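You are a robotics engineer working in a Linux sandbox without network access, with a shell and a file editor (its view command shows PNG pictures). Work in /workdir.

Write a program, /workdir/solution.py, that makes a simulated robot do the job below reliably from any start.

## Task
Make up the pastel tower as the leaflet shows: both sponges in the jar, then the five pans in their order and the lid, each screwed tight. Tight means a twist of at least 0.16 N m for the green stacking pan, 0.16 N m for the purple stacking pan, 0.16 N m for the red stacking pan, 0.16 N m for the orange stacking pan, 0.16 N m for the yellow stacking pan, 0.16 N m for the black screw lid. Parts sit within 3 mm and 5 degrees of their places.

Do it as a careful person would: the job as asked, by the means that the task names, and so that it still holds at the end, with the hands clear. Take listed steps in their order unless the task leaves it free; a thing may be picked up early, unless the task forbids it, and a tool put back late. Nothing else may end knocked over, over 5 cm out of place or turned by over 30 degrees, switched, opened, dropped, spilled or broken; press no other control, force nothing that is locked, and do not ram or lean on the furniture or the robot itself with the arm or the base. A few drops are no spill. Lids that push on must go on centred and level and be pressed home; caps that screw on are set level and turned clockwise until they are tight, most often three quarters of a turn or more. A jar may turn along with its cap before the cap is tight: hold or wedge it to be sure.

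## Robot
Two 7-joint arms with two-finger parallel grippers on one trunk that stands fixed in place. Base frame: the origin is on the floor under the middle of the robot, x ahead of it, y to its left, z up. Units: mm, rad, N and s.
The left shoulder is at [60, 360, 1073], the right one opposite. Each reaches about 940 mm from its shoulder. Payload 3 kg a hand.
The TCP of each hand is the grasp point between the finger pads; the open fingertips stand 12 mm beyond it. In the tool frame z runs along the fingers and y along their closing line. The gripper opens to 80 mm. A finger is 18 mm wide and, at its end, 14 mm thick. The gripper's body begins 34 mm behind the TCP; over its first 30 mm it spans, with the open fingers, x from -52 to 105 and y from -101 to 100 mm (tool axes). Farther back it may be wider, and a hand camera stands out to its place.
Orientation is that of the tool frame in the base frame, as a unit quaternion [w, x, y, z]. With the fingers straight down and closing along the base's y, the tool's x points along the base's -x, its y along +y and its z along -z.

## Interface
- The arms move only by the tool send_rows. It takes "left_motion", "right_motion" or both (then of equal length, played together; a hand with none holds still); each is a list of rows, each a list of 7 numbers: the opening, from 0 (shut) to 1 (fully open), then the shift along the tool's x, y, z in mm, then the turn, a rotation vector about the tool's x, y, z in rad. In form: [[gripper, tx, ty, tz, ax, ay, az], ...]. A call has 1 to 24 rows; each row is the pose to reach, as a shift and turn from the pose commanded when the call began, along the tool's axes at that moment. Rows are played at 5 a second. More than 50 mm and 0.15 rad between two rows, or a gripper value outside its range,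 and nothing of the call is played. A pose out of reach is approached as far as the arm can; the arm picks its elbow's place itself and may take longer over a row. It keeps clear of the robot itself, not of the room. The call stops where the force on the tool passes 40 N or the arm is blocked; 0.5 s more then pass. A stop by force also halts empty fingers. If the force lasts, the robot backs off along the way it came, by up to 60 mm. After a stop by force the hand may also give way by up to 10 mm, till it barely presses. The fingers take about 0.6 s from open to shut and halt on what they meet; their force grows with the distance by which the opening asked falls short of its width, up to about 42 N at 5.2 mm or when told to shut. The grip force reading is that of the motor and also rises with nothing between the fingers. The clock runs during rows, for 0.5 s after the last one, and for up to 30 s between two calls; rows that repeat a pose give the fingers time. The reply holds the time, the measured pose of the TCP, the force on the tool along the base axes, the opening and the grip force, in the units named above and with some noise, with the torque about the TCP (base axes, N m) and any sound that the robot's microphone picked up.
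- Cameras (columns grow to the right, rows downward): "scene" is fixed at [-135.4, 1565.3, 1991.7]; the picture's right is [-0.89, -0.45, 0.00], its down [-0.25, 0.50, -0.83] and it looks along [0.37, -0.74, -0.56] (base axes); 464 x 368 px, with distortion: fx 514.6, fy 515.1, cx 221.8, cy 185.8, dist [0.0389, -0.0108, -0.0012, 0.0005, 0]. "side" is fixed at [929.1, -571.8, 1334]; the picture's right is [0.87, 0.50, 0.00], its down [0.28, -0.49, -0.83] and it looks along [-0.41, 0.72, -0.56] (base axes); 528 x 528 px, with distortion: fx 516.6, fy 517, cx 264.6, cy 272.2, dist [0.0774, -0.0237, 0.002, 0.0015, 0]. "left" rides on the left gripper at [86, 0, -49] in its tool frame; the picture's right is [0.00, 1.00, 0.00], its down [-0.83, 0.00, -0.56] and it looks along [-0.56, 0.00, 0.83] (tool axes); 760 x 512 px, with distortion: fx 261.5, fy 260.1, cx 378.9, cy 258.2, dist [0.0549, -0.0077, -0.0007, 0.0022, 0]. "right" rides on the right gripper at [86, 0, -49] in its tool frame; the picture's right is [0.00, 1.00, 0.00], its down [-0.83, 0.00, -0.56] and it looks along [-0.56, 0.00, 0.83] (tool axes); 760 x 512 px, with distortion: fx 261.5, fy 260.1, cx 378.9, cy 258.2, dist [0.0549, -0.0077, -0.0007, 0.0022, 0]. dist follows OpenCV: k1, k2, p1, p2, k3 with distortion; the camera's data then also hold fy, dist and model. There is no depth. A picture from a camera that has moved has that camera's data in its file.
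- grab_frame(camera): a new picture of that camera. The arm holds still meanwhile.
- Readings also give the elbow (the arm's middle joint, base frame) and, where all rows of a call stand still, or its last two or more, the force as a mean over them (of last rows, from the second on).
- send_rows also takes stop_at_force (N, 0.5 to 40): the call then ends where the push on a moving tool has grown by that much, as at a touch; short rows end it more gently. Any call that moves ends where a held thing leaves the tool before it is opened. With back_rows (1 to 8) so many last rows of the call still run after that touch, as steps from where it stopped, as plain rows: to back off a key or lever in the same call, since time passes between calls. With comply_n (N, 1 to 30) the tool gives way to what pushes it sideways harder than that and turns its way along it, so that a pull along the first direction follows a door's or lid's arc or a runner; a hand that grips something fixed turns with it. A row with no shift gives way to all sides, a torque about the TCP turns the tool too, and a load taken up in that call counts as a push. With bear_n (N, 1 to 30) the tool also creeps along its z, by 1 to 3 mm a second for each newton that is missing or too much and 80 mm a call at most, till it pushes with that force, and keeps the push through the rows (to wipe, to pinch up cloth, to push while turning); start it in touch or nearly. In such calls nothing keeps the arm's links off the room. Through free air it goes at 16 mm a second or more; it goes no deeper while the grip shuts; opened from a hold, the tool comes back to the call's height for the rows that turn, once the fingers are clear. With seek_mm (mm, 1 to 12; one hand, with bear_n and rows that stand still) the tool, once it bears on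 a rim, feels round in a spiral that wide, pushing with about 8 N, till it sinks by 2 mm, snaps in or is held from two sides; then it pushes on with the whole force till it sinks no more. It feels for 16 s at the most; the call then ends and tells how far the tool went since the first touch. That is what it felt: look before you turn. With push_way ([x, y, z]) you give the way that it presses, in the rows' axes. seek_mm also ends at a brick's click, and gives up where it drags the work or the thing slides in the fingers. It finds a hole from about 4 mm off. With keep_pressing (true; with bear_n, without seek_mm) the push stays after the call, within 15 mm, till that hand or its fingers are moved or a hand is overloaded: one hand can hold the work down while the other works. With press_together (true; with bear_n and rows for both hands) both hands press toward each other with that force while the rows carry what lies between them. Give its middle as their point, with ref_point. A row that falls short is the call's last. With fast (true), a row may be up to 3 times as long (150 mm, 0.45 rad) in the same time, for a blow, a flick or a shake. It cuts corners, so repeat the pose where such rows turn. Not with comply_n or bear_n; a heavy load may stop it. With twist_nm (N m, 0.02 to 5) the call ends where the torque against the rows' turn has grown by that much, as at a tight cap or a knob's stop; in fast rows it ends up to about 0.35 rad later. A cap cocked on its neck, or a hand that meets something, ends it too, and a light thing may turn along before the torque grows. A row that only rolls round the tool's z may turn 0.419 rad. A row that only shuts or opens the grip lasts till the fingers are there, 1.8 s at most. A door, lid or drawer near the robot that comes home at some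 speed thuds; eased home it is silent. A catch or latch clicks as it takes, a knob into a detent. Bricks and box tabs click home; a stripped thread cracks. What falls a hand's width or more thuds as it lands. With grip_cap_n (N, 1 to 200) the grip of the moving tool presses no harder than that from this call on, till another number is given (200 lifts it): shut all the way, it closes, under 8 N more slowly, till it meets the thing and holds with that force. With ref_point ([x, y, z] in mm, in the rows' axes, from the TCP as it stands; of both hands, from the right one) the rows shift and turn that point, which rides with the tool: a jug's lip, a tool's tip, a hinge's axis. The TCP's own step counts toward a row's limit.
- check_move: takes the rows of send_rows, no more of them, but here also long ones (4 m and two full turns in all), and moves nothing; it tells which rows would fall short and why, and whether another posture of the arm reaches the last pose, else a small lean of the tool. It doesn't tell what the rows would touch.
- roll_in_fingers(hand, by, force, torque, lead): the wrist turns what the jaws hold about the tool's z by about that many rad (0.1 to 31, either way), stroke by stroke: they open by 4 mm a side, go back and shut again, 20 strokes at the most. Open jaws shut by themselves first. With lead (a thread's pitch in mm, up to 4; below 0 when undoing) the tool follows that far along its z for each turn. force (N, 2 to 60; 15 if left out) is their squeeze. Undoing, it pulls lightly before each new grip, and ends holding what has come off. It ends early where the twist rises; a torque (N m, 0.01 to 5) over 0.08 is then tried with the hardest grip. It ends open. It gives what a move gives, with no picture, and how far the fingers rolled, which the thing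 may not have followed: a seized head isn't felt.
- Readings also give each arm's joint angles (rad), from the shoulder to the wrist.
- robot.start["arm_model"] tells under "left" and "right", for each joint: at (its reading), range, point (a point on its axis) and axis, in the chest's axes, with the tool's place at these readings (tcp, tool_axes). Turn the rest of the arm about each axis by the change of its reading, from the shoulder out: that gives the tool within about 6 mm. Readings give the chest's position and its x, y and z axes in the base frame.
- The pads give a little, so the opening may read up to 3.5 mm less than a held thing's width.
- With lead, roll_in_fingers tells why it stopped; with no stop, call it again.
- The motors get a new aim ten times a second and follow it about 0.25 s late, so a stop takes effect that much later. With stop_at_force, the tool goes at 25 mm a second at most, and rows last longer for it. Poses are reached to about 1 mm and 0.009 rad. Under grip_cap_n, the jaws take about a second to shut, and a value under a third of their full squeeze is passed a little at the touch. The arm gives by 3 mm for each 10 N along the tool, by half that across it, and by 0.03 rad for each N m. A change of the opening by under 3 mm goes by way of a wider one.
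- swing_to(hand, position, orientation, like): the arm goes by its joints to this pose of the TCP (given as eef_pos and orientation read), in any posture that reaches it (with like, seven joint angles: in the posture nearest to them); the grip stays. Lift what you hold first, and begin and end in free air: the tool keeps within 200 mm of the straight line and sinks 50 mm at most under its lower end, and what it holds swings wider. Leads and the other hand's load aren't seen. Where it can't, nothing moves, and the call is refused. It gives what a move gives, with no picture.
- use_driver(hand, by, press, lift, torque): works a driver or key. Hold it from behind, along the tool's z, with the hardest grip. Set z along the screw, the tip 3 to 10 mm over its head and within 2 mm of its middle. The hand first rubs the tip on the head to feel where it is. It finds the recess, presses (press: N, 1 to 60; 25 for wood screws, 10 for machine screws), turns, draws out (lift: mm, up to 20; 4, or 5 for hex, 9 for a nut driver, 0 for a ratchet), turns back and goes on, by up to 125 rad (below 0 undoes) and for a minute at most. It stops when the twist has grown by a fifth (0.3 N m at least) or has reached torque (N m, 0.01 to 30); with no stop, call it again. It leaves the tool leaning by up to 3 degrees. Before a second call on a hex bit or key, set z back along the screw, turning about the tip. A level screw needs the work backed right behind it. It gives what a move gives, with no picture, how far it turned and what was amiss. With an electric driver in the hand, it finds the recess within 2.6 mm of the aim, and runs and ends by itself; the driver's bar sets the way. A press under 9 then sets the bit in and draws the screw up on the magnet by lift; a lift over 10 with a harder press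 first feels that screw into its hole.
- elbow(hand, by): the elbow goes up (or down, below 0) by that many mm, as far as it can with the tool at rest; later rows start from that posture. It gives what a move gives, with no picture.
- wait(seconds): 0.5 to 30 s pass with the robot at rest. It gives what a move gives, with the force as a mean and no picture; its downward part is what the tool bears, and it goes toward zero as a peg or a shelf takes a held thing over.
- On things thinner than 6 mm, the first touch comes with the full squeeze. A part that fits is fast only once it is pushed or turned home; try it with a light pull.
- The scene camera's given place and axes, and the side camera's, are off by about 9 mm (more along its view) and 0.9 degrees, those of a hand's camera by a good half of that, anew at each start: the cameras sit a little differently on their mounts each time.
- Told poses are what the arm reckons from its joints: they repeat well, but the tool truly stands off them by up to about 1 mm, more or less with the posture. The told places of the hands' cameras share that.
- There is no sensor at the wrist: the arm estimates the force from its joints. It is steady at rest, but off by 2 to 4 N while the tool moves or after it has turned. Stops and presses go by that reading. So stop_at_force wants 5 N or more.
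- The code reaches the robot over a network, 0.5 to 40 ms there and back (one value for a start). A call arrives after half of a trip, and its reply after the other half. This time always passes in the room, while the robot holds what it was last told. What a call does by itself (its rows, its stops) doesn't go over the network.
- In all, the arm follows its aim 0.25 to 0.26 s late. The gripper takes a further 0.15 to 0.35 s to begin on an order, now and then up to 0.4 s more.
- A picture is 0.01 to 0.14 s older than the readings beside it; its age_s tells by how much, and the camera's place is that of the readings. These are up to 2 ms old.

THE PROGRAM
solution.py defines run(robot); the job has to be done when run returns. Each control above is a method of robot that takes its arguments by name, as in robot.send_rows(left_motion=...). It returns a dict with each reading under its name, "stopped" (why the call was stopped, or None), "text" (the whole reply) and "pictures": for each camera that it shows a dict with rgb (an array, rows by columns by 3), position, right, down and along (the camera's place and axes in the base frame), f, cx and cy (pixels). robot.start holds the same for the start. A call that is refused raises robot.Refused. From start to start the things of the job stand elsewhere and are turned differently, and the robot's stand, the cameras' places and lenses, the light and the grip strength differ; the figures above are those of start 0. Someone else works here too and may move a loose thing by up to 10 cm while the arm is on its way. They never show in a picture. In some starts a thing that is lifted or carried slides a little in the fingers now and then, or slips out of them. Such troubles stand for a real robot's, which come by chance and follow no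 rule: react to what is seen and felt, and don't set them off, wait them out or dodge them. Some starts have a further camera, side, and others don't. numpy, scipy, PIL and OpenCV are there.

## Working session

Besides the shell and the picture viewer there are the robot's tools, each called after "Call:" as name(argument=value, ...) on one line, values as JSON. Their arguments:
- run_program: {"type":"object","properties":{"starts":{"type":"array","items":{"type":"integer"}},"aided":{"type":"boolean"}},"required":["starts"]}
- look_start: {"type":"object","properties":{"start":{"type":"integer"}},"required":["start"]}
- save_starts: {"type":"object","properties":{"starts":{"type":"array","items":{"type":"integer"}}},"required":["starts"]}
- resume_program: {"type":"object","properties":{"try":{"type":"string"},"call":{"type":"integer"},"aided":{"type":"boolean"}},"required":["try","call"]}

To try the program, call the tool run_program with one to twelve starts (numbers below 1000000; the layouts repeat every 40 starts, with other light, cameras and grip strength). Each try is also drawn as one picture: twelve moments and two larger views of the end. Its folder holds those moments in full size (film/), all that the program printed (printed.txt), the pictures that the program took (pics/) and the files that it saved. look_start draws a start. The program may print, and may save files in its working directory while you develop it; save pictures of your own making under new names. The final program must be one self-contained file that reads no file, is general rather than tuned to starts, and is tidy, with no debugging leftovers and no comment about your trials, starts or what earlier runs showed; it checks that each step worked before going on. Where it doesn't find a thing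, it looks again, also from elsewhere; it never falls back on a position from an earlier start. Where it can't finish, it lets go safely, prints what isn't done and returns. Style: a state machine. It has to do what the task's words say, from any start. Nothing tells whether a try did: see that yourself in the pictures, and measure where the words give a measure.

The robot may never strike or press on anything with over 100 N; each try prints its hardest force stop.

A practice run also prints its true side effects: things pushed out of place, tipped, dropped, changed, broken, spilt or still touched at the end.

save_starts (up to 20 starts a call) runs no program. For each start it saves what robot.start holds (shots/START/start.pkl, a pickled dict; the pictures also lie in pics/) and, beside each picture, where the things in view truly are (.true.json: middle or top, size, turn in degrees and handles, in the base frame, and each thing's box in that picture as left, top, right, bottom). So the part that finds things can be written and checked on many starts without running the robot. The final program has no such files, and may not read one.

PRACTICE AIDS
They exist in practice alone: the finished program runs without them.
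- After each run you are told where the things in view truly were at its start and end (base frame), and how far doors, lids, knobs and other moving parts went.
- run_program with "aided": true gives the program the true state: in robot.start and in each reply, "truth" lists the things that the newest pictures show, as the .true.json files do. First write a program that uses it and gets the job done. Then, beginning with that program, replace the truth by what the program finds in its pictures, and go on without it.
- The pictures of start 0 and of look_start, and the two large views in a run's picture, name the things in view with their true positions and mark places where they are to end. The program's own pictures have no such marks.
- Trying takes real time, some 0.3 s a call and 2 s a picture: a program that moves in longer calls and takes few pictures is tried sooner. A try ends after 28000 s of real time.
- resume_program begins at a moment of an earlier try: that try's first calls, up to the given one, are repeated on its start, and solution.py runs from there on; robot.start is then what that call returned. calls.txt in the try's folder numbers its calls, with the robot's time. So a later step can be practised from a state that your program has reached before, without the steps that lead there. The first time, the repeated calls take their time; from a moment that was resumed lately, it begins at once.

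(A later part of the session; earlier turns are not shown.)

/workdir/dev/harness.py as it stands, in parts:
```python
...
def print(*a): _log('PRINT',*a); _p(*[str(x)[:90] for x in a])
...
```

```bash
cd /workdir; ls runs | tail -15; ls runs/024_start46 runs/024_start46/pics runs/024_start46/film | head -120; cat runs/024_start46/printed.txt
```

```text
023_start30
023_start31
023_start4
024_start42
024_start46
024_start48
024_start56
024_start72
024_start73
024_start74
024_start75
024_start76
024_start77
024_start78
024_start79
runs/024_start46:
calls.txt
film
film.png
pics
printed.txt
solution.py

runs/024_start46/film:
00_0s.png
01_24s.png
02_69s.png
03_94s.png
04_118s.png
05_149s.png
06_211s.png
07_263s.png
08_328s.png
09_407s.png
10_558s.png
11_649s.png

runs/024_start46/pics:
000_left.json
000_left.png
000_right.json
000_right.png
000_scene.json
000_scene.png
000_side.json
000_side.png
005_left.json
005_left.png
007_left.json
007_left.png
009_left.json
009_left.png
012_left.json
012_left.png
017_right.json
017_right.png
020_right.json
020_right.png
022_right.json
022_right.png
025_right.json
025_right.png
029_right.json
029_right.png
033_right.json
033_right.png
035_right.json
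035_right.png
042_left.json
042_left.png
046_left.json
046_left.png
048_left.json
048_left.png
055_right.json
055_right.png
064_right.json
064_right.png
071_right.json
071_right.png
079_right.json
079_right.png
081_right.json
081_right.png
090_right.json
090_right.png
101_right.json
101_right.png
108_right.json
108_right.png
111_right.json
111_right.png
117_right.json
117_right.png
130_right.json
130_right.png
137_right.json
137_right.png
139_right.json
139_right.png
157_right.json
157_right.png
177_right.json
177_right.png
181_right.json
181_right.png
188_right.json
188_right.png
190_right.json
190_right.png
206_right.json
206_right.png
227_right.json
227_right.png
232_left.json
232_left.png
237_left.json
237_left.png
240_left.json
240_left.png
257_left.json
257_left.png
278_left.json
278_left.png
283_left.json
283_left.png
289_left.json
289_left.png
291_left.json
291_left.png
306_left.json
306_left.png
326_left.json
326_left.png
330_left.json
The tower is made up.
```

View /workdir/runs/024_start46/film.png

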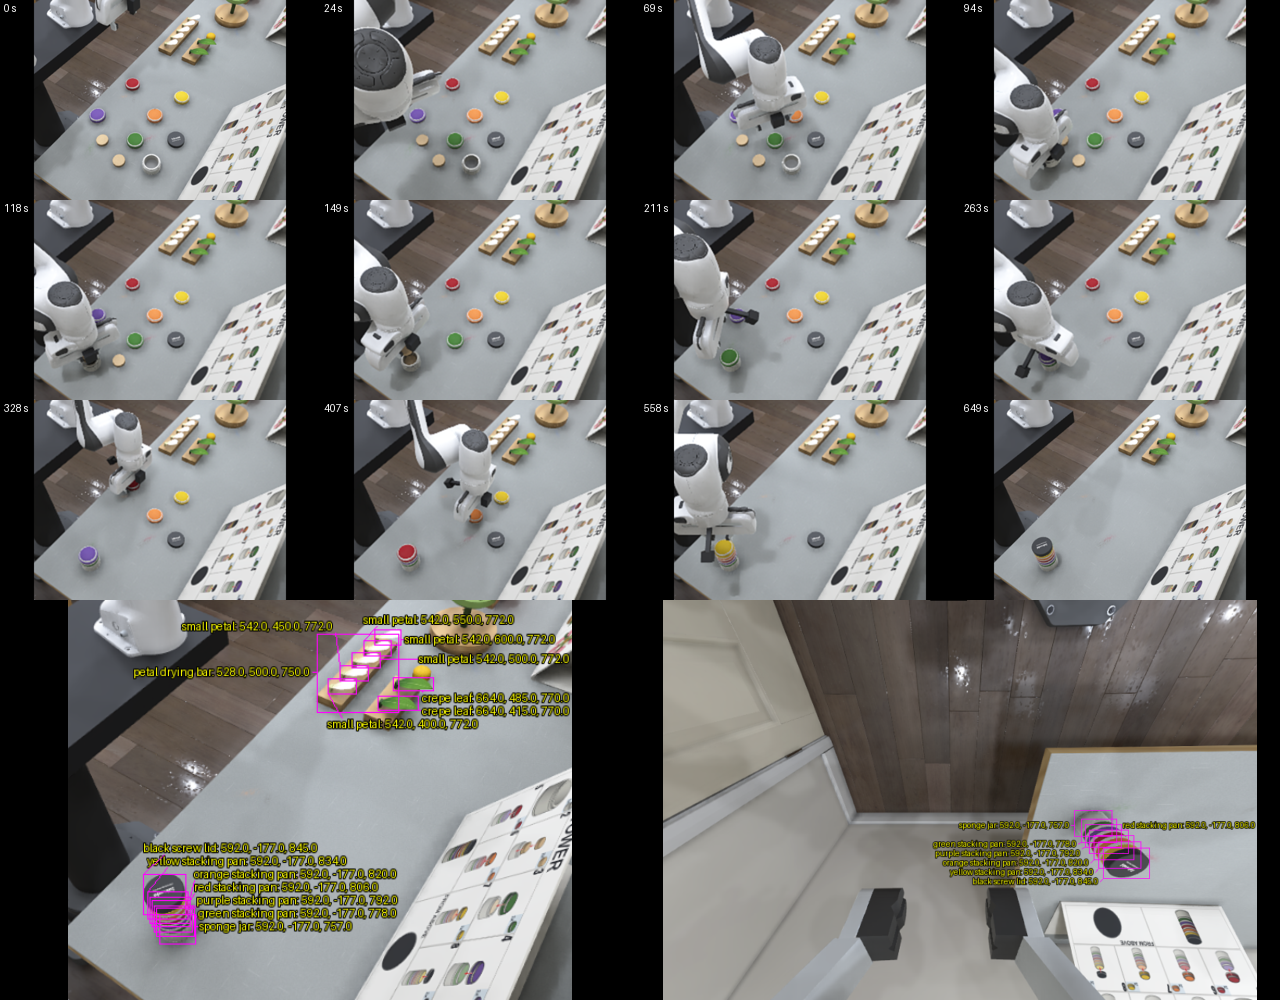

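```bash
cd /workdir; sed -n 1,140p runs/024_start46/calls.txt | cut -c1-170
```

```text
1 2.1 s swing_to
2 3.6 s swing_to
3 5.4 s send_rows
4 5.4 s grab_frame
5 7.3 s send_rows
6 7.3 s grab_frame
7 10.1 s send_rows
8 10.1 s grab_frame
9 12.6 s send_rows
10 12.6 s grab_frame
11 18.3 s swing_to
12 21.0 s swing_to
13 22.3 s send_rows
14 22.3 s grab_frame
15 24.2 s send_rows
16 24.2 s grab_frame
17 26.9 s send_rows
18 26.9 s grab_frame
19 29.6 s send_rows
20 29.6 s grab_frame
21 45.2 s swing_to
22 47.5 s send_rows
23 47.5 s grab_frame
24 48.3 s send_rows
25 51.6 s send_rows
26 51.6 s grab_frame
27 55.4 s send_rows
28 55.4 s grab_frame
29 57.5 s send_rows
30 60.1 s swing_to
31 63.2 s swing_to
32 64.7 s send_rows
33 64.7 s grab_frame
34 65.4 s send_rows
35 68.7 s send_rows
36 68.7 s grab_frame
37 72.4 s send_rows
38 72.4 s grab_frame
39 74.5 s send_rows
40 77.5 s swing_to
41 80.7 s swing_to
42 82.2 s send_rows
43 82.2 s grab_frame
44 84.0 s send_rows
45 85.1 s send_rows
46 86.2 s send_rows
47 88.7 s send_rows
48 90.5 s send_rows
49 94.1 s send_rows
50 94.1 s grab_frame
51 98.6 s send_rows
52 99.7 s send_rows
53 100.6 s send_rows
54 101.9 s send_rows
55 104.0 s send_rows
56 104.0 s grab_frame
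57 105.5 s send_rows
58 106.5 s send_rows
59 107.7 s send_rows
60 109.4 s send_rows
61 111.5 s send_rows
62 111.5 s grab_frame
63 114.3 s send_rows
64 114.3 s grab_frame
65 115.9 s send_rows
66 117.0 s send_rows
67 118.1 s send_rows
68 120.2 s send_rows
69 121.6 s send_rows
70 122.5 s send_rows
71 124.1 s send_rows
72 124.1 s grab_frame
73 124.9 s send_rows
74 128.0 s send_rows
75 129.1 s send_rows
76 133.4 s send_rows
77 134.3 s send_rows
78 135.2 s send_rows
79 136.1 s send_rows
80 138.2 s send_rows
81 138.2 s grab_frame
82 139.6 s send_rows
83 140.8 s send_rows
84 141.8 s send_rows
85 143.6 s send_rows
86 145.7 s send_rows
87 145.7 s grab_frame
88 148.7 s send_rows
89 148.7 s grab_frame
90 150.3 s send_rows
91 152.2 s send_rows
92 153.5 s send_rows
93 154.4 s send_rows
94 156.0 s send_rows
95 156.0 s grab_frame
96 156.8 s send_rows
97 159.7 s send_rows
98 160.8 s send_rows
99 161.9 s send_rows
100 163.0 s send_rows
101 165.9 s send_rows
102 166.6 s send_rows
103 167.5 s send_rows
104 168.3 s send_rows
105 172.2 s send_rows
106 172.3 s grab_frame
107 173.7 s send_rows
108 174.8 s send_rows
109 175.9 s send_rows
110 178.2 s send_rows
111 180.0 s send_rows
112 180.0 s grab_frame
113 183.4 s send_rows
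114 183.4 s grab_frame
115 185.0 s send_rows
116 186.1 s send_rows
117 187.2 s send_rows
118 189.2 s send_rows
119 191.1 s send_rows
120 193.0 s send_rows
121 195.9 s send_rows
122 198.8 s send_rows
123 199.7 s send_rows
124 201.3 s send_rows
125 202.2 s send_rows
126 203.3 s send_rows
127 210.7 s swing_to
128 212.0 s send_rows
129 212.0 s grab_frame
130 213.4 s send_rows
131 214.5 s send_rows
132 215.6 s send_rows
133 217.7 s send_rows
134 219.6 s send_rows
135 221.5 s send_rows
136 223.4 s send_rows
137 225.3 s send_rows
138 227.2 s send_rows
139 229.1 s send_rows
140 231.0 s send_rows
```

```bash
cd /workdir; python - <<'E'
from PIL import Image
import glob,os
fs=sorted(glob.glob('runs/024_start46/pics/*_right.png'))
sel=[f for f in fs if 60<=int(os.path.basename(f)[:3])<=140]
print(sel)
ims=[Image.open(f).crop((230,100,530,400)).resize((400,400)) for f in sel[:12]]
W=Image.new('RGB',(1600,1200))
for i,m in enumerate(ims): W.paste(m,((i%4)*400,(i//4)*400))
W.save('/tmp/m46.png')
E
```

```text
['runs/024_start46/pics/064_right.png', 'runs/024_start46/pics/071_right.png', 'runs/024_start46/pics/079_right.png', 'runs/024_start46/pics/081_right.png', 'runs/024_start46/pics/090_right.png', 'runs/024_start46/pics/101_right.png', 'runs/024_start46/pics/108_right.png', 'runs/024_start46/pics/111_right.png', 'runs/024_start46/pics/117_right.png', 'runs/024_start46/pics/130_right.png', 'runs/024_start46/pics/137_right.png', 'runs/024_start46/pics/139_right.png']
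```

View /tmp/m46.png

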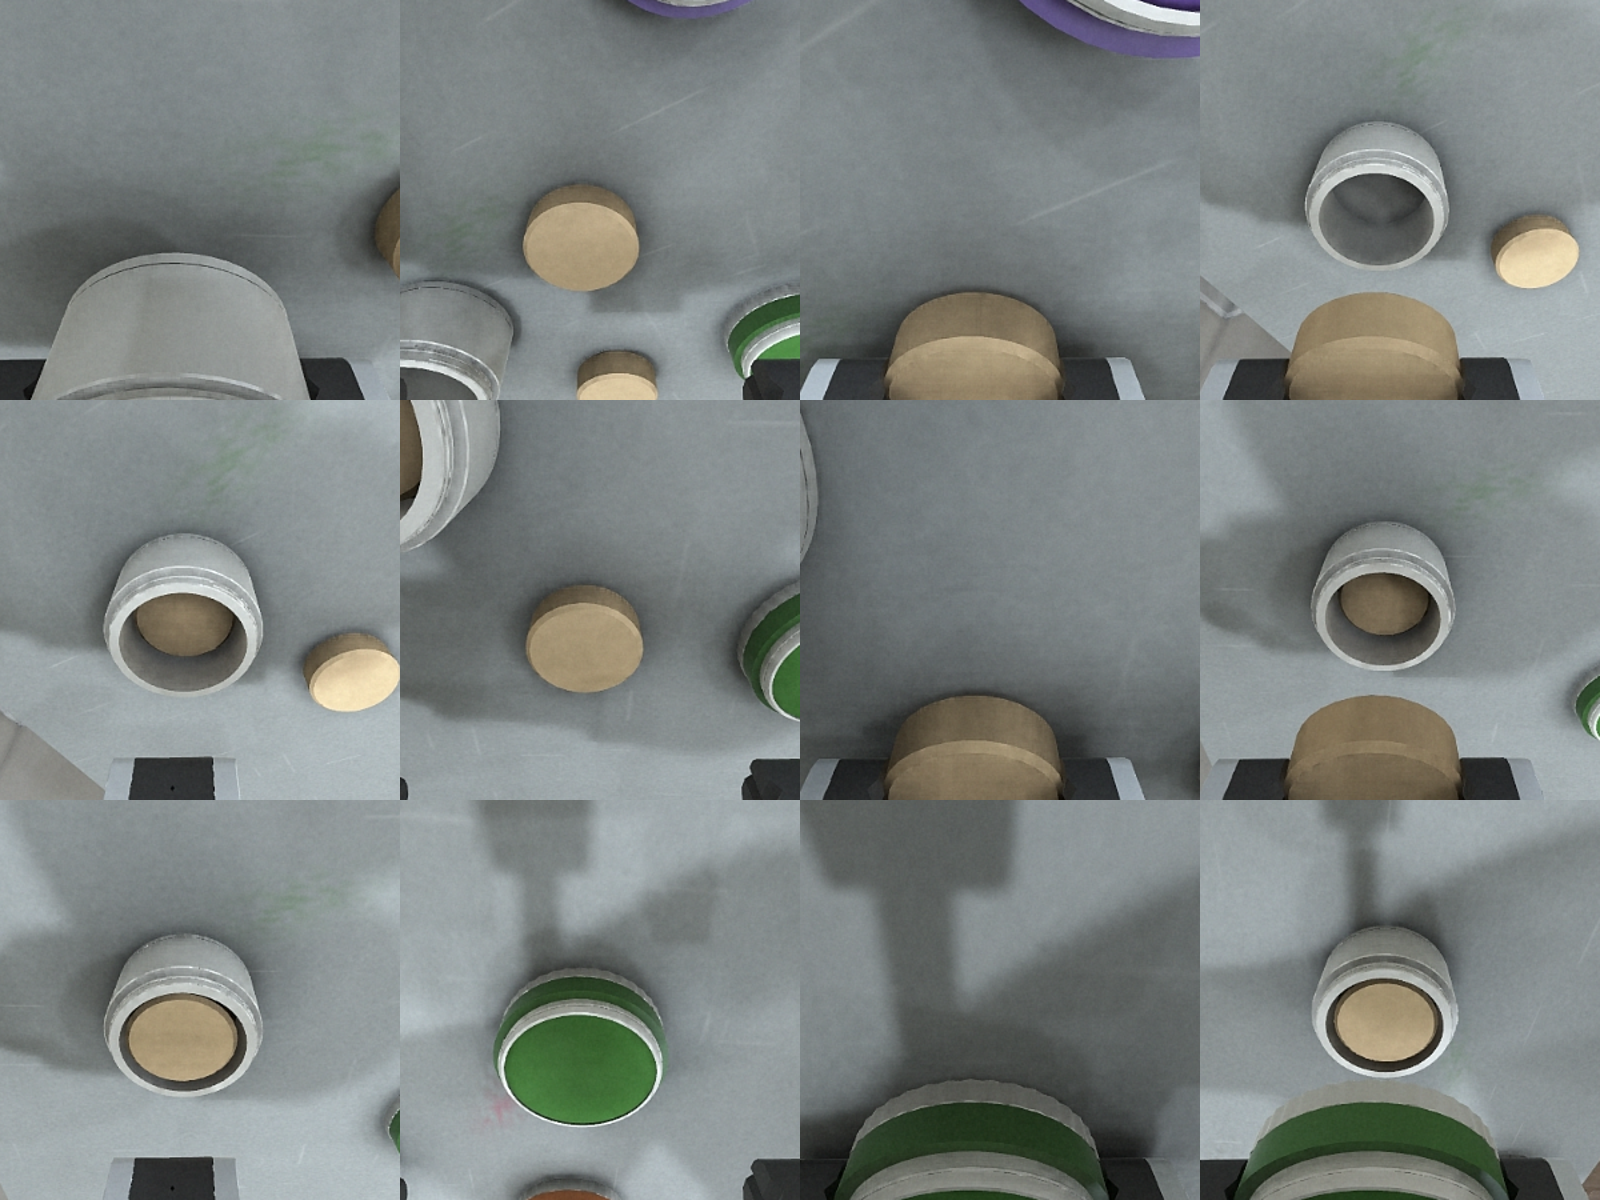

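```bash
cd /workdir; for s in 72 73 74 75 76 77 78 79 42 56 46 48; do echo "== $s: $(cat runs/024_start$s/printed.txt | tr '\n' '|') last call: $(tail -1 runs/024_start$s/calls.txt)"; done; python - <<'E'
from PIL import Image
S=[72,73,74,75,76,77,78,79,42,56,46,48]
W=Image.new('RGB',(1600,1200))
for i,s in enumerate(S):
    m=Image.open(f'runs/024_start{s}/film.png').crop((60,600,580,1000)).resize((400,400))
    W.paste(m,((i%4)*400,(i//4)*400))
W.save('/tmp/ends.png')
E
```

```text
== 72: Setback in pick: the lid is not where it was|The tower is made up.| last call: 476 815.5 s swing_to
== 73: The tower is made up.| last call: 376 648.8 s swing_to
== 74: The tower is made up.| last call: 399 687.5 s swing_to
== 75: Setback in bring: stopped in row 22 (right hand): the held thing left the tool; the commanded pose is now the measured one|Setback in feel_face: the lid is not where it was|The tower is made up.| last call: 492 852.9 s swing_to
== 76: Setback in bring: stopped in row 17 (left hand): the held thing left the tool; the commanded pose is now the measured one|The orange pan does not sit true in the fingers; it is taken afresh.|The yellow pan does not sit true in the fingers; it is taken afresh.|The tower is made up.| last call: 455 772.6 s swing_to
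== 77: The tower is made up.| last call: 410 712.2 s swing_to
== 78: The orange pan does not sit true in the fingers; it is taken afresh.|Setback in put_down: the orange pan is not rightly in the hand|The tower is made up.| last call: 443 764.5 s swing_to
== 79: The tower is made up.| last call: 432 752.2 s swing_to
== 42: The tower is made up.| last call: 433 753.4 s swing_to
== 56: The tower is made up.| last call: 419 730.1 s swing_to
== 46: The tower is made up.| last call: 378 649.3 s swing_to
== 48: The tower is made up.| last call: 499 877.6 s swing_to
```

View /tmp/ends.png

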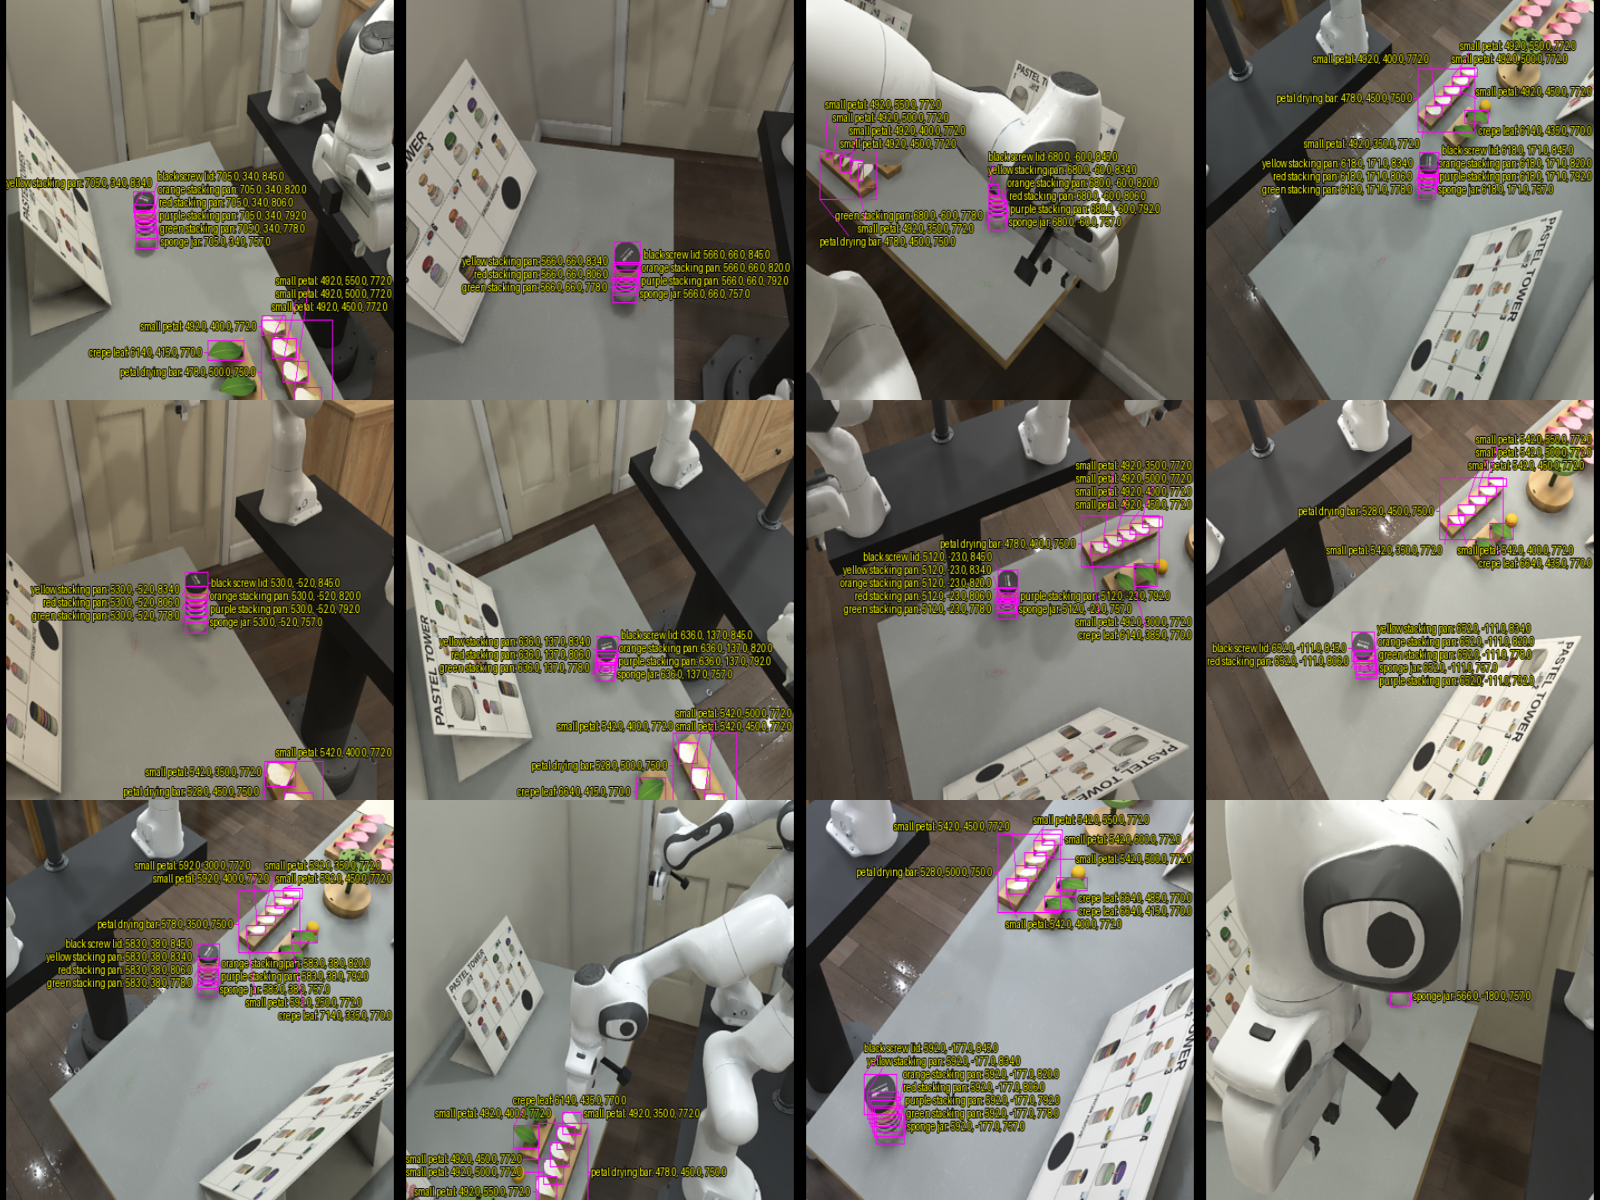

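```bash
cd /workdir; sed -n 1,470p solution.py
```

```text
"""Makes up the pastel tower: two sponges in the jar, five pans and the lid screwed on tight.

Lengths are in mm, angles in rad, forces in N; places are in the robot's base frame.
"""
from collections import Counter
from dataclasses import dataclass
from enum import Enum
from functools import cached_property

import cv2
import numpy as np
from scipy import ndimage
from scipy.optimize import least_squares
from scipy.spatial.transform import Rotation

TABLE_Z = 740.0
AREA = np.array([[300.0, -560.0], [1080.0, 620.0]])  # the part of the room that is mapped
DOWN = np.diag([-1.0, 1.0, -1.0])                    # the tool's axes with the fingers straight down
TIP = 12.0                                           # from the TCP to the fingertips
FULL_OPENING = 80.0
LEAST_HOLD = 8.0                                     # fingers that shut farther hold nothing

JAR_FLOOR = 4.0
NECK = 5.7          # how deep a part covers the one under it
NECK_RADIUS = 25.2
PASTEL_RADIUS = 22.9
THREAD_PITCH = 2.4  # the thread runs for one turn
SEAT_PRESS = 10.0
DRIVE_PRESS = 31.0  # with this press the table holds the jar against about 0.24 N m
DRIVE_OPENING = 32.0  # the fingertips then stand well inside a part's rim


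class Setback(Exception):
    """A step did not work out; the job goes on from a fresh look."""


@dataclass(frozen=True)
class Circle:
    """A round edge on a part's top; sign is 1 where the picture is stronger inside it than outside.

    Where the edge is the outline of a wall, it lies lower by drop on the camera's side.
    """
    radius: float
    sign: int = 1
    drop: float = 0.0


@dataclass(frozen=True)
class Kind:
    """A round part: its size, its tint against the table's, its edges and their least contrast."""
    name: str
    radius: float
    height: float
    tint: tuple
    circles: tuple
    contrast: float


def pan(colour, tint):
    return Kind(f"{colour} pan", 28.0, 19.7, tint, (Circle(PASTEL_RADIUS),), 0.12)


JAR = Kind("jar", 28.0, 34.0, None, (Circle(21.2, -1), Circle(NECK_RADIUS)), 0.05)
SPONGE = Kind("sponge", 19.25, 14.0, (0.14, 0.21), (Circle(18.9, 1, 14.0),), 0.2)
LID = Kind("lid", 28.0, 13.0, None, (Circle(27.4, -1, 13.0),), 0.12)
PANS = (pan("green", (-0.46, 0.66)), pan("purple", (0.30, -0.63)), pan("red", (1.23, -0.13)),
        pan("orange", (0.47, 0.58)), pan("yellow", (0.15, 1.25)))
KINDS = (JAR, SPONGE, *PANS, LID)


def turn(vector):
    return Rotation.from_rotvec(vector).as_matrix()


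def attitude(yaw, tilt=0.0):
    """The tool's axes; a tilt above zero swings the fingertips towards the camera's side."""
    return turn([0, 0, yaw]) @ turn([0, tilt, 0]) @ DOWN


def at(xy, z):
    return np.array([xy[0], xy[1], z], float)


def gap(a, b):
    """Level distance between places."""
    return np.linalg.norm(np.asarray(a)[..., :2] - np.asarray(b)[..., :2], axis=-1)


def grid(low, high, step):
    """Level places from low to high, as an array of x by y by 2."""
    return np.stack(np.meshgrid(*[np.arange(a, b + step / 2, step) for a, b in zip(low, high)],
                                indexing="ij"), -1)


def ring(count):
    """Level unit vectors, evenly spread."""
    angles = np.linspace(0, 2 * np.pi, count, endpoint=False)
    return np.column_stack([np.cos(angles), np.sin(angles)])


def lifted(xy, z):
    return np.concatenate([xy, np.full(xy.shape[:-1] + (1,), float(z))], -1)


# ---------------------------------------------------------------- seeing

class Camera:
    """What is learnt about a hand's camera: its mount's error and the table's colour in it."""

    def __init__(self):
        self.mount = np.zeros(6)
        self.table_colour = None
        self.tracks = []
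        self.exact = False

    def calibrate(self, groups):
        """Sets the mount so that the sightings of each group, all of one resting part, agree."""
        for group in (group for group in groups if len(group) > 1):
            self.tracks.append((np.array([s.view.told_eye for s in group]),
                                np.array([s.view.told_axes for s in group]),
                                np.array([(s.top - s.view.eye) @ s.view.axes for s in group]),
                                group[0].top[2]))

        def misfit(mount):
            errors = [mount / [5.0, 5.0, 10.0, 0.012, 0.012, 0.012]]
            for eyes, axes, sights, z in self.tracks:
                eyes = eyes + axes @ mount[:3]
                rays = np.einsum("nij,nj->ni", axes, sights @ turn(mount[3:]).T)
                places = (eyes + rays * ((z - eyes[:, 2]) / rays[:, 2])[:, None])[:, :2]
                doubt = 0.1 + (np.linalg.norm(sights, axis=1, keepdims=True) / 500) ** 2
                middle = np.sum(places / doubt ** 2, 0) / np.sum(1 / doubt ** 2)
                errors.append(((places - middle) / doubt).ravel())
            return np.concatenate(errors)

        self.mount = least_squares(misfit, self.mount, loss="soft_l1", x_scale=[1] * 3 + [0.003] * 3).x


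@dataclass
class Sighting:
    """A part seen in a view: the middle of its top at the assumed height, by how much its radius
    seemed too large there, and the share of its edges that were found."""
    kind: Kind
    view: "View"
    top: np.ndarray
    swell: float
    support: float


class View:
    """A picture of a hand's camera, with the means to measure round parts in it."""

    def __init__(self, picture, camera, tcp, tool_axes, width):
        self.picture, self.camera = picture, camera
        self.told_eye = np.array(picture["position"], float)
        self.told_axes = np.column_stack([picture[key] for key in ("right", "down", "along")])
        self.rgb = cv2.GaussianBlur(picture["rgb"].astype(np.float32), (0, 0), 0.7)
        self.clear = np.ones(self.rgb.shape[:2], np.float32)
        margin = 1.5 if camera.mount.any() else 8.0
        for side in (-1, 1):
            finger = [(x * (9 + margin), side * (width / 2 + y), z)
                      for x in (-1, 1) for y, z in ((-margin, 12 + margin), (15 + margin, 12 + margin),
                                                    (-margin, -14), (10, -34), (32 + margin, -34))]
            outline = self.project(tcp + np.array(finger) @ tool_axes.T)
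            cv2.fillConvexPoly(self.clear, cv2.convexHull(outline.astype(np.int32)), 0)

    @property
    def eye(self):
        return self.told_eye + self.told_axes @ self.camera.mount[:3]

    @property
    def axes(self):
        return self.told_axes @ turn(self.camera.mount[3:])

    def project(self, points):
        local = (points - self.eye) @ self.axes
        x, y = np.moveaxis(local[..., :2] / np.maximum(local[..., 2:], 1e-3), -1, 0)
        k1, k2, p1, p2, k3 = self.picture["dist"]
        r2 = np.minimum(x * x + y * y, 4.5)
        scale = 1 + r2 * (k1 + r2 * (k2 + r2 * k3))
        u = self.picture["f"] * (x * scale + 2 * p1 * x * y + p2 * (r2 + 2 * x * x))
        v = self.picture["fy"] * (y * scale + 2 * p2 * x * y + p1 * (r2 + 2 * y * y))
        pixels = np.stack([u + self.picture["cx"], v + self.picture["cy"]], -1)
        return np.where(local[..., 2:] > 1, np.clip(pixels, -2000, 2000), -2000).astype(np.float32)

    def sample(self, image, points):
        """The image's values at a two-dimensional array of points, and which of them are in sight."""
        pixels = self.project(points)
        return (cv2.remap(image, pixels, None, cv2.INTER_LINEAR),
                cv2.remap(self.clear, pixels, None, cv2.INTER_LINEAR) > 0.99)

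    @cached_property
    def shades(self):
        """Each pixel's lightness, tint and nearest kind; lightness and tint are zero for the table."""
        level = np.log((self.rgb + 4) / (self.camera.table_colour + 4)).astype(np.float32)
        tint = -np.diff(level, axis=-1)
        return level.mean(-1), tint, nearest_tint(tint)

    def channel(self, kind):
        """The image in which this kind's edges stand out."""
        lightness, tint, _ = self.shades
        if kind.tint is None:
            return lightness
        if kind is SPONGE:
            return tint @ np.float32(kind.tint) / np.float32(np.dot(kind.tint, kind.tint))
        colour = np.exp(-np.cumsum([0, *kind.tint]))
        colour = (colour - colour.mean()) / colour.max()
        return self.rgb @ np.float32(colour / (colour @ colour) / self.camera.table_colour)

    def patch(self, kind):
        """How surely each pixel has the kind's colour, from 0 to 1, also where a gloss makes it pale."""
        lightness, tint, nearest = self.shades
        if kind is LID:
            return ndimage.grey_closing(np.clip(-3.5 * (lightness + 0.3), 0, 1) * (nearest == 0), 7)
        if kind is SPONGE:
            return np.float32(nearest == TINTED.index(kind))
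        hue = kind.tint / np.linalg.norm(kind.tint)
        least = 0.22 + max(hue @ SPONGE.tint, 0.05)
        return np.float32(tint @ hue > np.maximum(0.96 * np.linalg.norm(tint, axis=-1), least))

    def edge_points(self, kind, top, swells):
        """Points on a part's circles, their outward normals and their edges' signs."""
        normals, edges = lifted(ring(64), 0), []
        for circle, swell in zip(kind.circles, swells):
            edge = top + (circle.radius + swell) * normals
            edge[np.sum(normals * (self.eye - edge), axis=1) > 0, 2] -= circle.drop
            edges.append(edge)
        signs = np.repeat([circle.sign for circle in kind.circles], len(normals))
        return np.concatenate(edges), np.tile(normals, (len(edges), 1)), signs

    def measure(self, kind, guess, leeway=5.0):
        """Fits the kind's circles to the picture's edges near the guessed middle of its top."""
        image = self.channel(kind)
        pixel = np.linalg.norm(guess - self.eye) / self.picture["f"]
        span = max(0.9, 1.3 * pixel)
        swells = np.zeros(len(kind.circles))
        points, normals, signs = self.edge_points(kind, guess, swells)
        shifts = lifted(grid([-leeway] * 2, [leeway] * 2, 1.0).reshape(-1, 1, 2), 0)
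        inner, inner_seen = self.sample(image, points + shifts - span * normals)
        outer, outer_seen = self.sample(image, points + shifts + span * normals)
        steps = np.clip((inner - outer) * signs, -kind.contrast, 4 * kind.contrast)
        top = guess + shifts[np.argmax((steps * inner_seen * outer_seen).sum(1)), 0]
        design = np.column_stack([normals[:, :2], np.repeat(np.eye(len(swells)), 64, axis=0)])
        for window, give in ((10, 1.0), (7, 0.6), (5, 0.4), (5, 0.4)):
            points = self.edge_points(kind, top, swells)[0]
            offsets = np.arange(-window - 4, window + 5) * span / 4
            profile, seen = self.sample(image, points[:, None] + offsets[:, None] * normals[:, None])
            steps = (profile[:, :-8] - profile[:, 8:]) * signs[:, None]
            peak = steps.max(1)
            weights = np.maximum(steps - 0.8 * peak[:, None], 0) + 1e-9
            found = weights @ offsets[4:-4] / weights.sum(1)
            usable = seen.all(1) & (peak > kind.contrast)
            change, tolerance = np.zeros(design.shape[1]), max(give, 0.6 * pixel)
            for _ in range(5):
                weight = usable / (1 + ((found - design @ change) / tolerance) ** 2) ** 2
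                change = np.linalg.solve(design.T * weight @ design + 0.05 * np.eye(len(change)),
                                         design.T * weight @ found)
            top, swells = top + at(change, 0), swells + change[2:]
        agreeing = usable & (np.abs(found - design @ change) < 1.5 * tolerance)
        support = agreeing.sum() / max(seen.all(1).sum(), 0.7 * len(points))
        plausible = np.abs(swells).max() < 2.5 and self.looks_like(kind, top)
        return Sighting(kind, self, top, swells.mean(), support if plausible else 0.0)

    def ring_shade(self, top, radii):
        """The lightness of a level ring and the kind whose tint it has; None for grey."""
        points = top + lifted(np.multiply.outer(radii, ring(32)), 0)
        (lightness, _), (tint, seen) = (self.sample(image, points) for image in self.shades[:2])
        if not seen.any():
            return 0.0, None
        return np.median(lightness[seen]), TINTED[nearest_tint(np.median(tint[seen], 0))]

    def looks_like(self, kind, top):
        """Whether the top at this place has the kind's colours."""
        lightness, tinted = self.ring_shade(top, (6, 12, 15))
        if kind is JAR:
            rim, rim_tinted = self.ring_shade(top, (22.5, 23.5))
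            return tinted in (None, SPONGE) and rim_tinted is None and rim > -0.4 and lightness > -1.1
        if kind is LID:
            lightness, tinted = self.ring_shade(top, (18, 21, 24))
            return tinted is None and lightness < -0.25
        return tinted is kind

    def search(self, kind, low, high, z):
        """All sightings of a kind with its top near the height z, within a level box, best first."""
        step = 2.0
        points = lifted(grid(np.subtract(low, 40), np.add(high, 40), step), z)
        lightness, _, nearest = self.shades
        if kind.tint is None:
            image = lightness if kind is JAR else -lightness
        else:
            image = (nearest == TINTED.index(kind)).astype(np.float32)
        plan, seen = self.sample(image, points)
        around = grid([-40] * 2, [40] * 2, step)
        radii = gap(around, [0, 0])
        quarters = [around @ way >= 0.7 * radii for way in ([1, 0], [0, 1], [-1, 0], [0, -1])]

        def ring_mean(inner, outer, part=True):
            band = ((radii >= inner) & (radii <= outer) & part).astype(np.float32)
            weight = cv2.filter2D(seen.astype(np.float32), -1, band)
            return cv2.filter2D(plan * seen, -1, band) / np.maximum(weight, 0.3 * band.sum())

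        if kind is JAR:
            score = np.min([ring_mean(21.5, 25, q) - ring_mean(14, 19, q) for q in quarters], 0)
        else:
            beyond = [ring_mean(kind.radius + 5, kind.radius + 11, q) for q in quarters]
            score = ring_mean(kind.radius - 16, kind.radius - 4) - np.sort(beyond, 0)[-2:].mean(0)
        score[~seen] = 0
        sightings = []
        for _ in range(12 if kind.tint is None else 5):
            peak = np.unravel_index(np.argmax(score), score.shape)
            if score[peak] < (0.03 if kind is JAR else 0.1):
                break
            score[gap(points, points[peak]) < 30] = 0
            sighting = self.measure(kind, points[peak], 6.0)
            place = sighting.top[:2]
            if sighting.support > 0.65 and np.all((place > low) & (place < high)):
                sightings.append(sighting)
        return sorted(sightings, key=lambda sighting: -sighting.support)


TINTED = (None, SPONGE, *PANS)


def nearest_tint(tint):
    """Index in TINTED of the kind whose tint is nearest; 0 is grey."""
    tints = np.array([(0, 0)] + [kind.tint for kind in TINTED[1:]], np.float32)
    return np.argmin(np.sum((tint[..., None, :] - tints) ** 2, -1), -1)


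# ---------------------------------------------------------------- moving

class Arm:
    """One arm, led by poses of position, yaw and tilt; the yaw counts on past half a turn."""

    def __init__(self, robot, name):
        self.robot, self.name = robot, name
        self.side = 1 if name == "left" else -1
        self.shoulder = np.array([60.0, 360.0 * self.side, 1073.0])
        self.reading = robot.start
        self.camera = Camera()
        self.opening = FULL_OPENING
        self.tilt = 0.0

    def read(self, key):
        return np.array(self.reading[f"{self.name}_{key}"], float)

    @property
    def position(self):
        return self.read("eef_pos")

    @property
    def axes(self):
        return Rotation.from_quat(np.roll(self.read("orientation"), -1)).as_matrix()

    @property
    def width(self):
        return float(self.read("gripper_width"))

    @property
    def yaw(self):
        closing_line = self.axes[:, 1]
        yaw = np.arctan2(-closing_line[0], closing_line[1])
        rough = self.bearing(self.position) + self.side * self.read("joint angles")[6]
        return yaw + 2 * np.pi * np.round((rough - yaw) / (2 * np.pi))

    @property
    def push(self):
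        """The upward force on the tool, as a mean where the last call gave one."""
        return self.read("mean force" if f"{self.name}_mean force" in self.reading else "ft_force")[2]

    def bearing(self, place):
        return np.arctan2(place[1] - self.shoulder[1], place[0] - self.shoulder[0])

    def yaw_range(self, place):
        """The least and greatest yaw that the last joint allows over a place."""
        return np.sort(self.bearing(place) + self.side * np.array([-3.4, 1.85]))

    def forearm(self, position, yaw, tilt):
        """Points along the middle of the forearm, from the wrist back, with the arm stretched out."""
        fingers = attitude(yaw, tilt)[:, 2]
        flange = position - 207.0 * fingers
        back = self.shoulder - flange - ((self.shoulder - flange) @ fingers) * fingers
        wrist = flange + 88.0 * back / np.linalg.norm(back)
        return np.linspace(wrist, wrist + 0.4 * (self.shoulder - wrist), 8)

    def spare_reach(self, position, yaw=0.0, tilt=0.0):
        """How far the arm is from being stretched out at a pose."""
        fingers = attitude(yaw, tilt)[:, 2]
        to_shoulder = self.shoulder - (position - 207.0 * fingers)
        along = to_shoulder @ fingers
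        across = np.sqrt(np.sum(to_shoulder ** 2, -1) - along ** 2)
        return 719.0 - np.hypot(along, across - 88.0)

    def send(self, rows, **options):
        """Plays rows of shift and turn with the present opening. Gives why they were stopped, if so."""
        motion = [[self.opening / FULL_OPENING, *map(float, row)] for row in rows]
        try:
            self.reading = self.robot.send_rows(**{f"{self.name}_motion": motion}, **options)
        except self.robot.Refused as refusal:
            raise Setback(f"a move was refused: {refusal}") from refusal
        if "out of reach" in self.reading["text"] and not self.reading["stopped"]:
            raise Setback(f"the {self.name} hand fell short of its pose")
        return self.reading["stopped"]

    def play(self, rows, **options):
        """Plays rows that must run to their end."""
        stopped = self.send(rows, **options)
        if stopped:
            raise Setback(stopped)

    def follow(self, poses, step=45.0, hold=0):
        """Goes through free air by way of poses; a repeated pose keeps a corner from being cut."""
        start, start_axes = self.position, self.axes
        lean = Rotation.from_matrix(turn([0, 0, -self.yaw]) @ start_axes @ DOWN).as_rotvec()
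        path = [np.array([*start, self.yaw, *lean])]
        for position, yaw, tilt in poses:
            change = np.array([*position, yaw, 0, tilt, 0]) - path[-1]
            count = max(np.linalg.norm(change[:3]) / step, np.linalg.norm(change[3:]) / 0.135, 1)
            path.extend(np.linspace(path[-1], path[-1] + change, int(np.ceil(count)) + 1)[1:])
        path = [(p[:3], turn([0, 0, p[3]]) @ turn(p[4:]) @ DOWN) for p in path[1:] + path[-1:] * hold]
        self.tilt = poses[-1][2]
        for first in range(0, len(path), 22):
            piece = path[first:first + 22]
            self.play([[*start_axes.T @ (position - start),
                        *Rotation.from_matrix(start_axes.T @ axes).as_rotvec()]
                       for position, axes in piece])
            start, start_axes = piece[-1]

    def try_swing(self, position, yaw=0.0, tilt=0.0, roll=0.0):
        """Goes by the joints to a pose in free air, and arrives with the elbow up and the wrist unwound.

        Tells whether the robot found a way there.
        """
        bearing = self.bearing(position)
        posture = np.array([-self.side * bearing, 0.4, 0.0, 1.8, 0.0, 0.9, self.side * (yaw - bearing)])
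        orientation = np.roll(Rotation.from_matrix(attitude(yaw, tilt) @ turn([0, 0, roll])).as_quat(), 1)
        try:
            self.reading = self.robot.swing_to(hand=self.name, position=position.tolist(),
                                               orientation=orientation.tolist(), like=posture.tolist())
        except self.robot.Refused:
            return False
        self.tilt = tilt
        if self.reading["stopped"]:
            raise Setback(self.reading["stopped"])
        return True

    def swing(self, *pose):
        """Swings to a pose, if need be by way of one in front of the shoulder."""
        stopovers = ((520, 150, 1000), (480, 300, 1020), (620, 220, 1000))
        if not (self.try_swing(*pose) or any(self.try_swing(np.multiply(stopover, [1.0, self.side, 1.0]))
                                             and self.try_swing(*pose) for stopover in stopovers)):
            raise Setback(f"the {self.name} arm finds no way to its pose")

    def move(self, position, yaw=None, tilt=None, step=45.0, hold=0):
        self.follow([(position, self.yaw if yaw is None else yaw, self.tilt if tilt is None else tilt)],
                    step, hold)

    def settle(self, position, yaw=None):
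        """Comes to rest exactly at a position nearby."""
        yaw = self.yaw if yaw is None else yaw
        for _ in range(3):
            self.move(position, yaw, step=20.0, hold=2)
            if gap(self.position, position) < 0.3 and abs(self.position[2] - position[2]) < 1.0:
                break

    def rise(self, height):
        self.move(self.position + [0, 0, height], step=25.0)

    def advance(self, distance, **options):
        """Moves along the fingers."""
        self.play([[0, 0, z, 0, 0, 0] for z in np.linspace(0, distance, 9)[1:]] + [[0, 0, distance, 0, 0, 0]],
```

```bash
cd /workdir; python - <<'E'
from PIL import Image
S=[56,48]
W=Image.new('RGB',(1280,800))
for i,s in enumerate(S):
    m=Image.open(f'runs/024_start{s}/film.png').crop((0,600,1280,1000))
    W.paste(m,(0,i*400))
W.save('/tmp/ends2.png')
E
```

```text
(no output)
```

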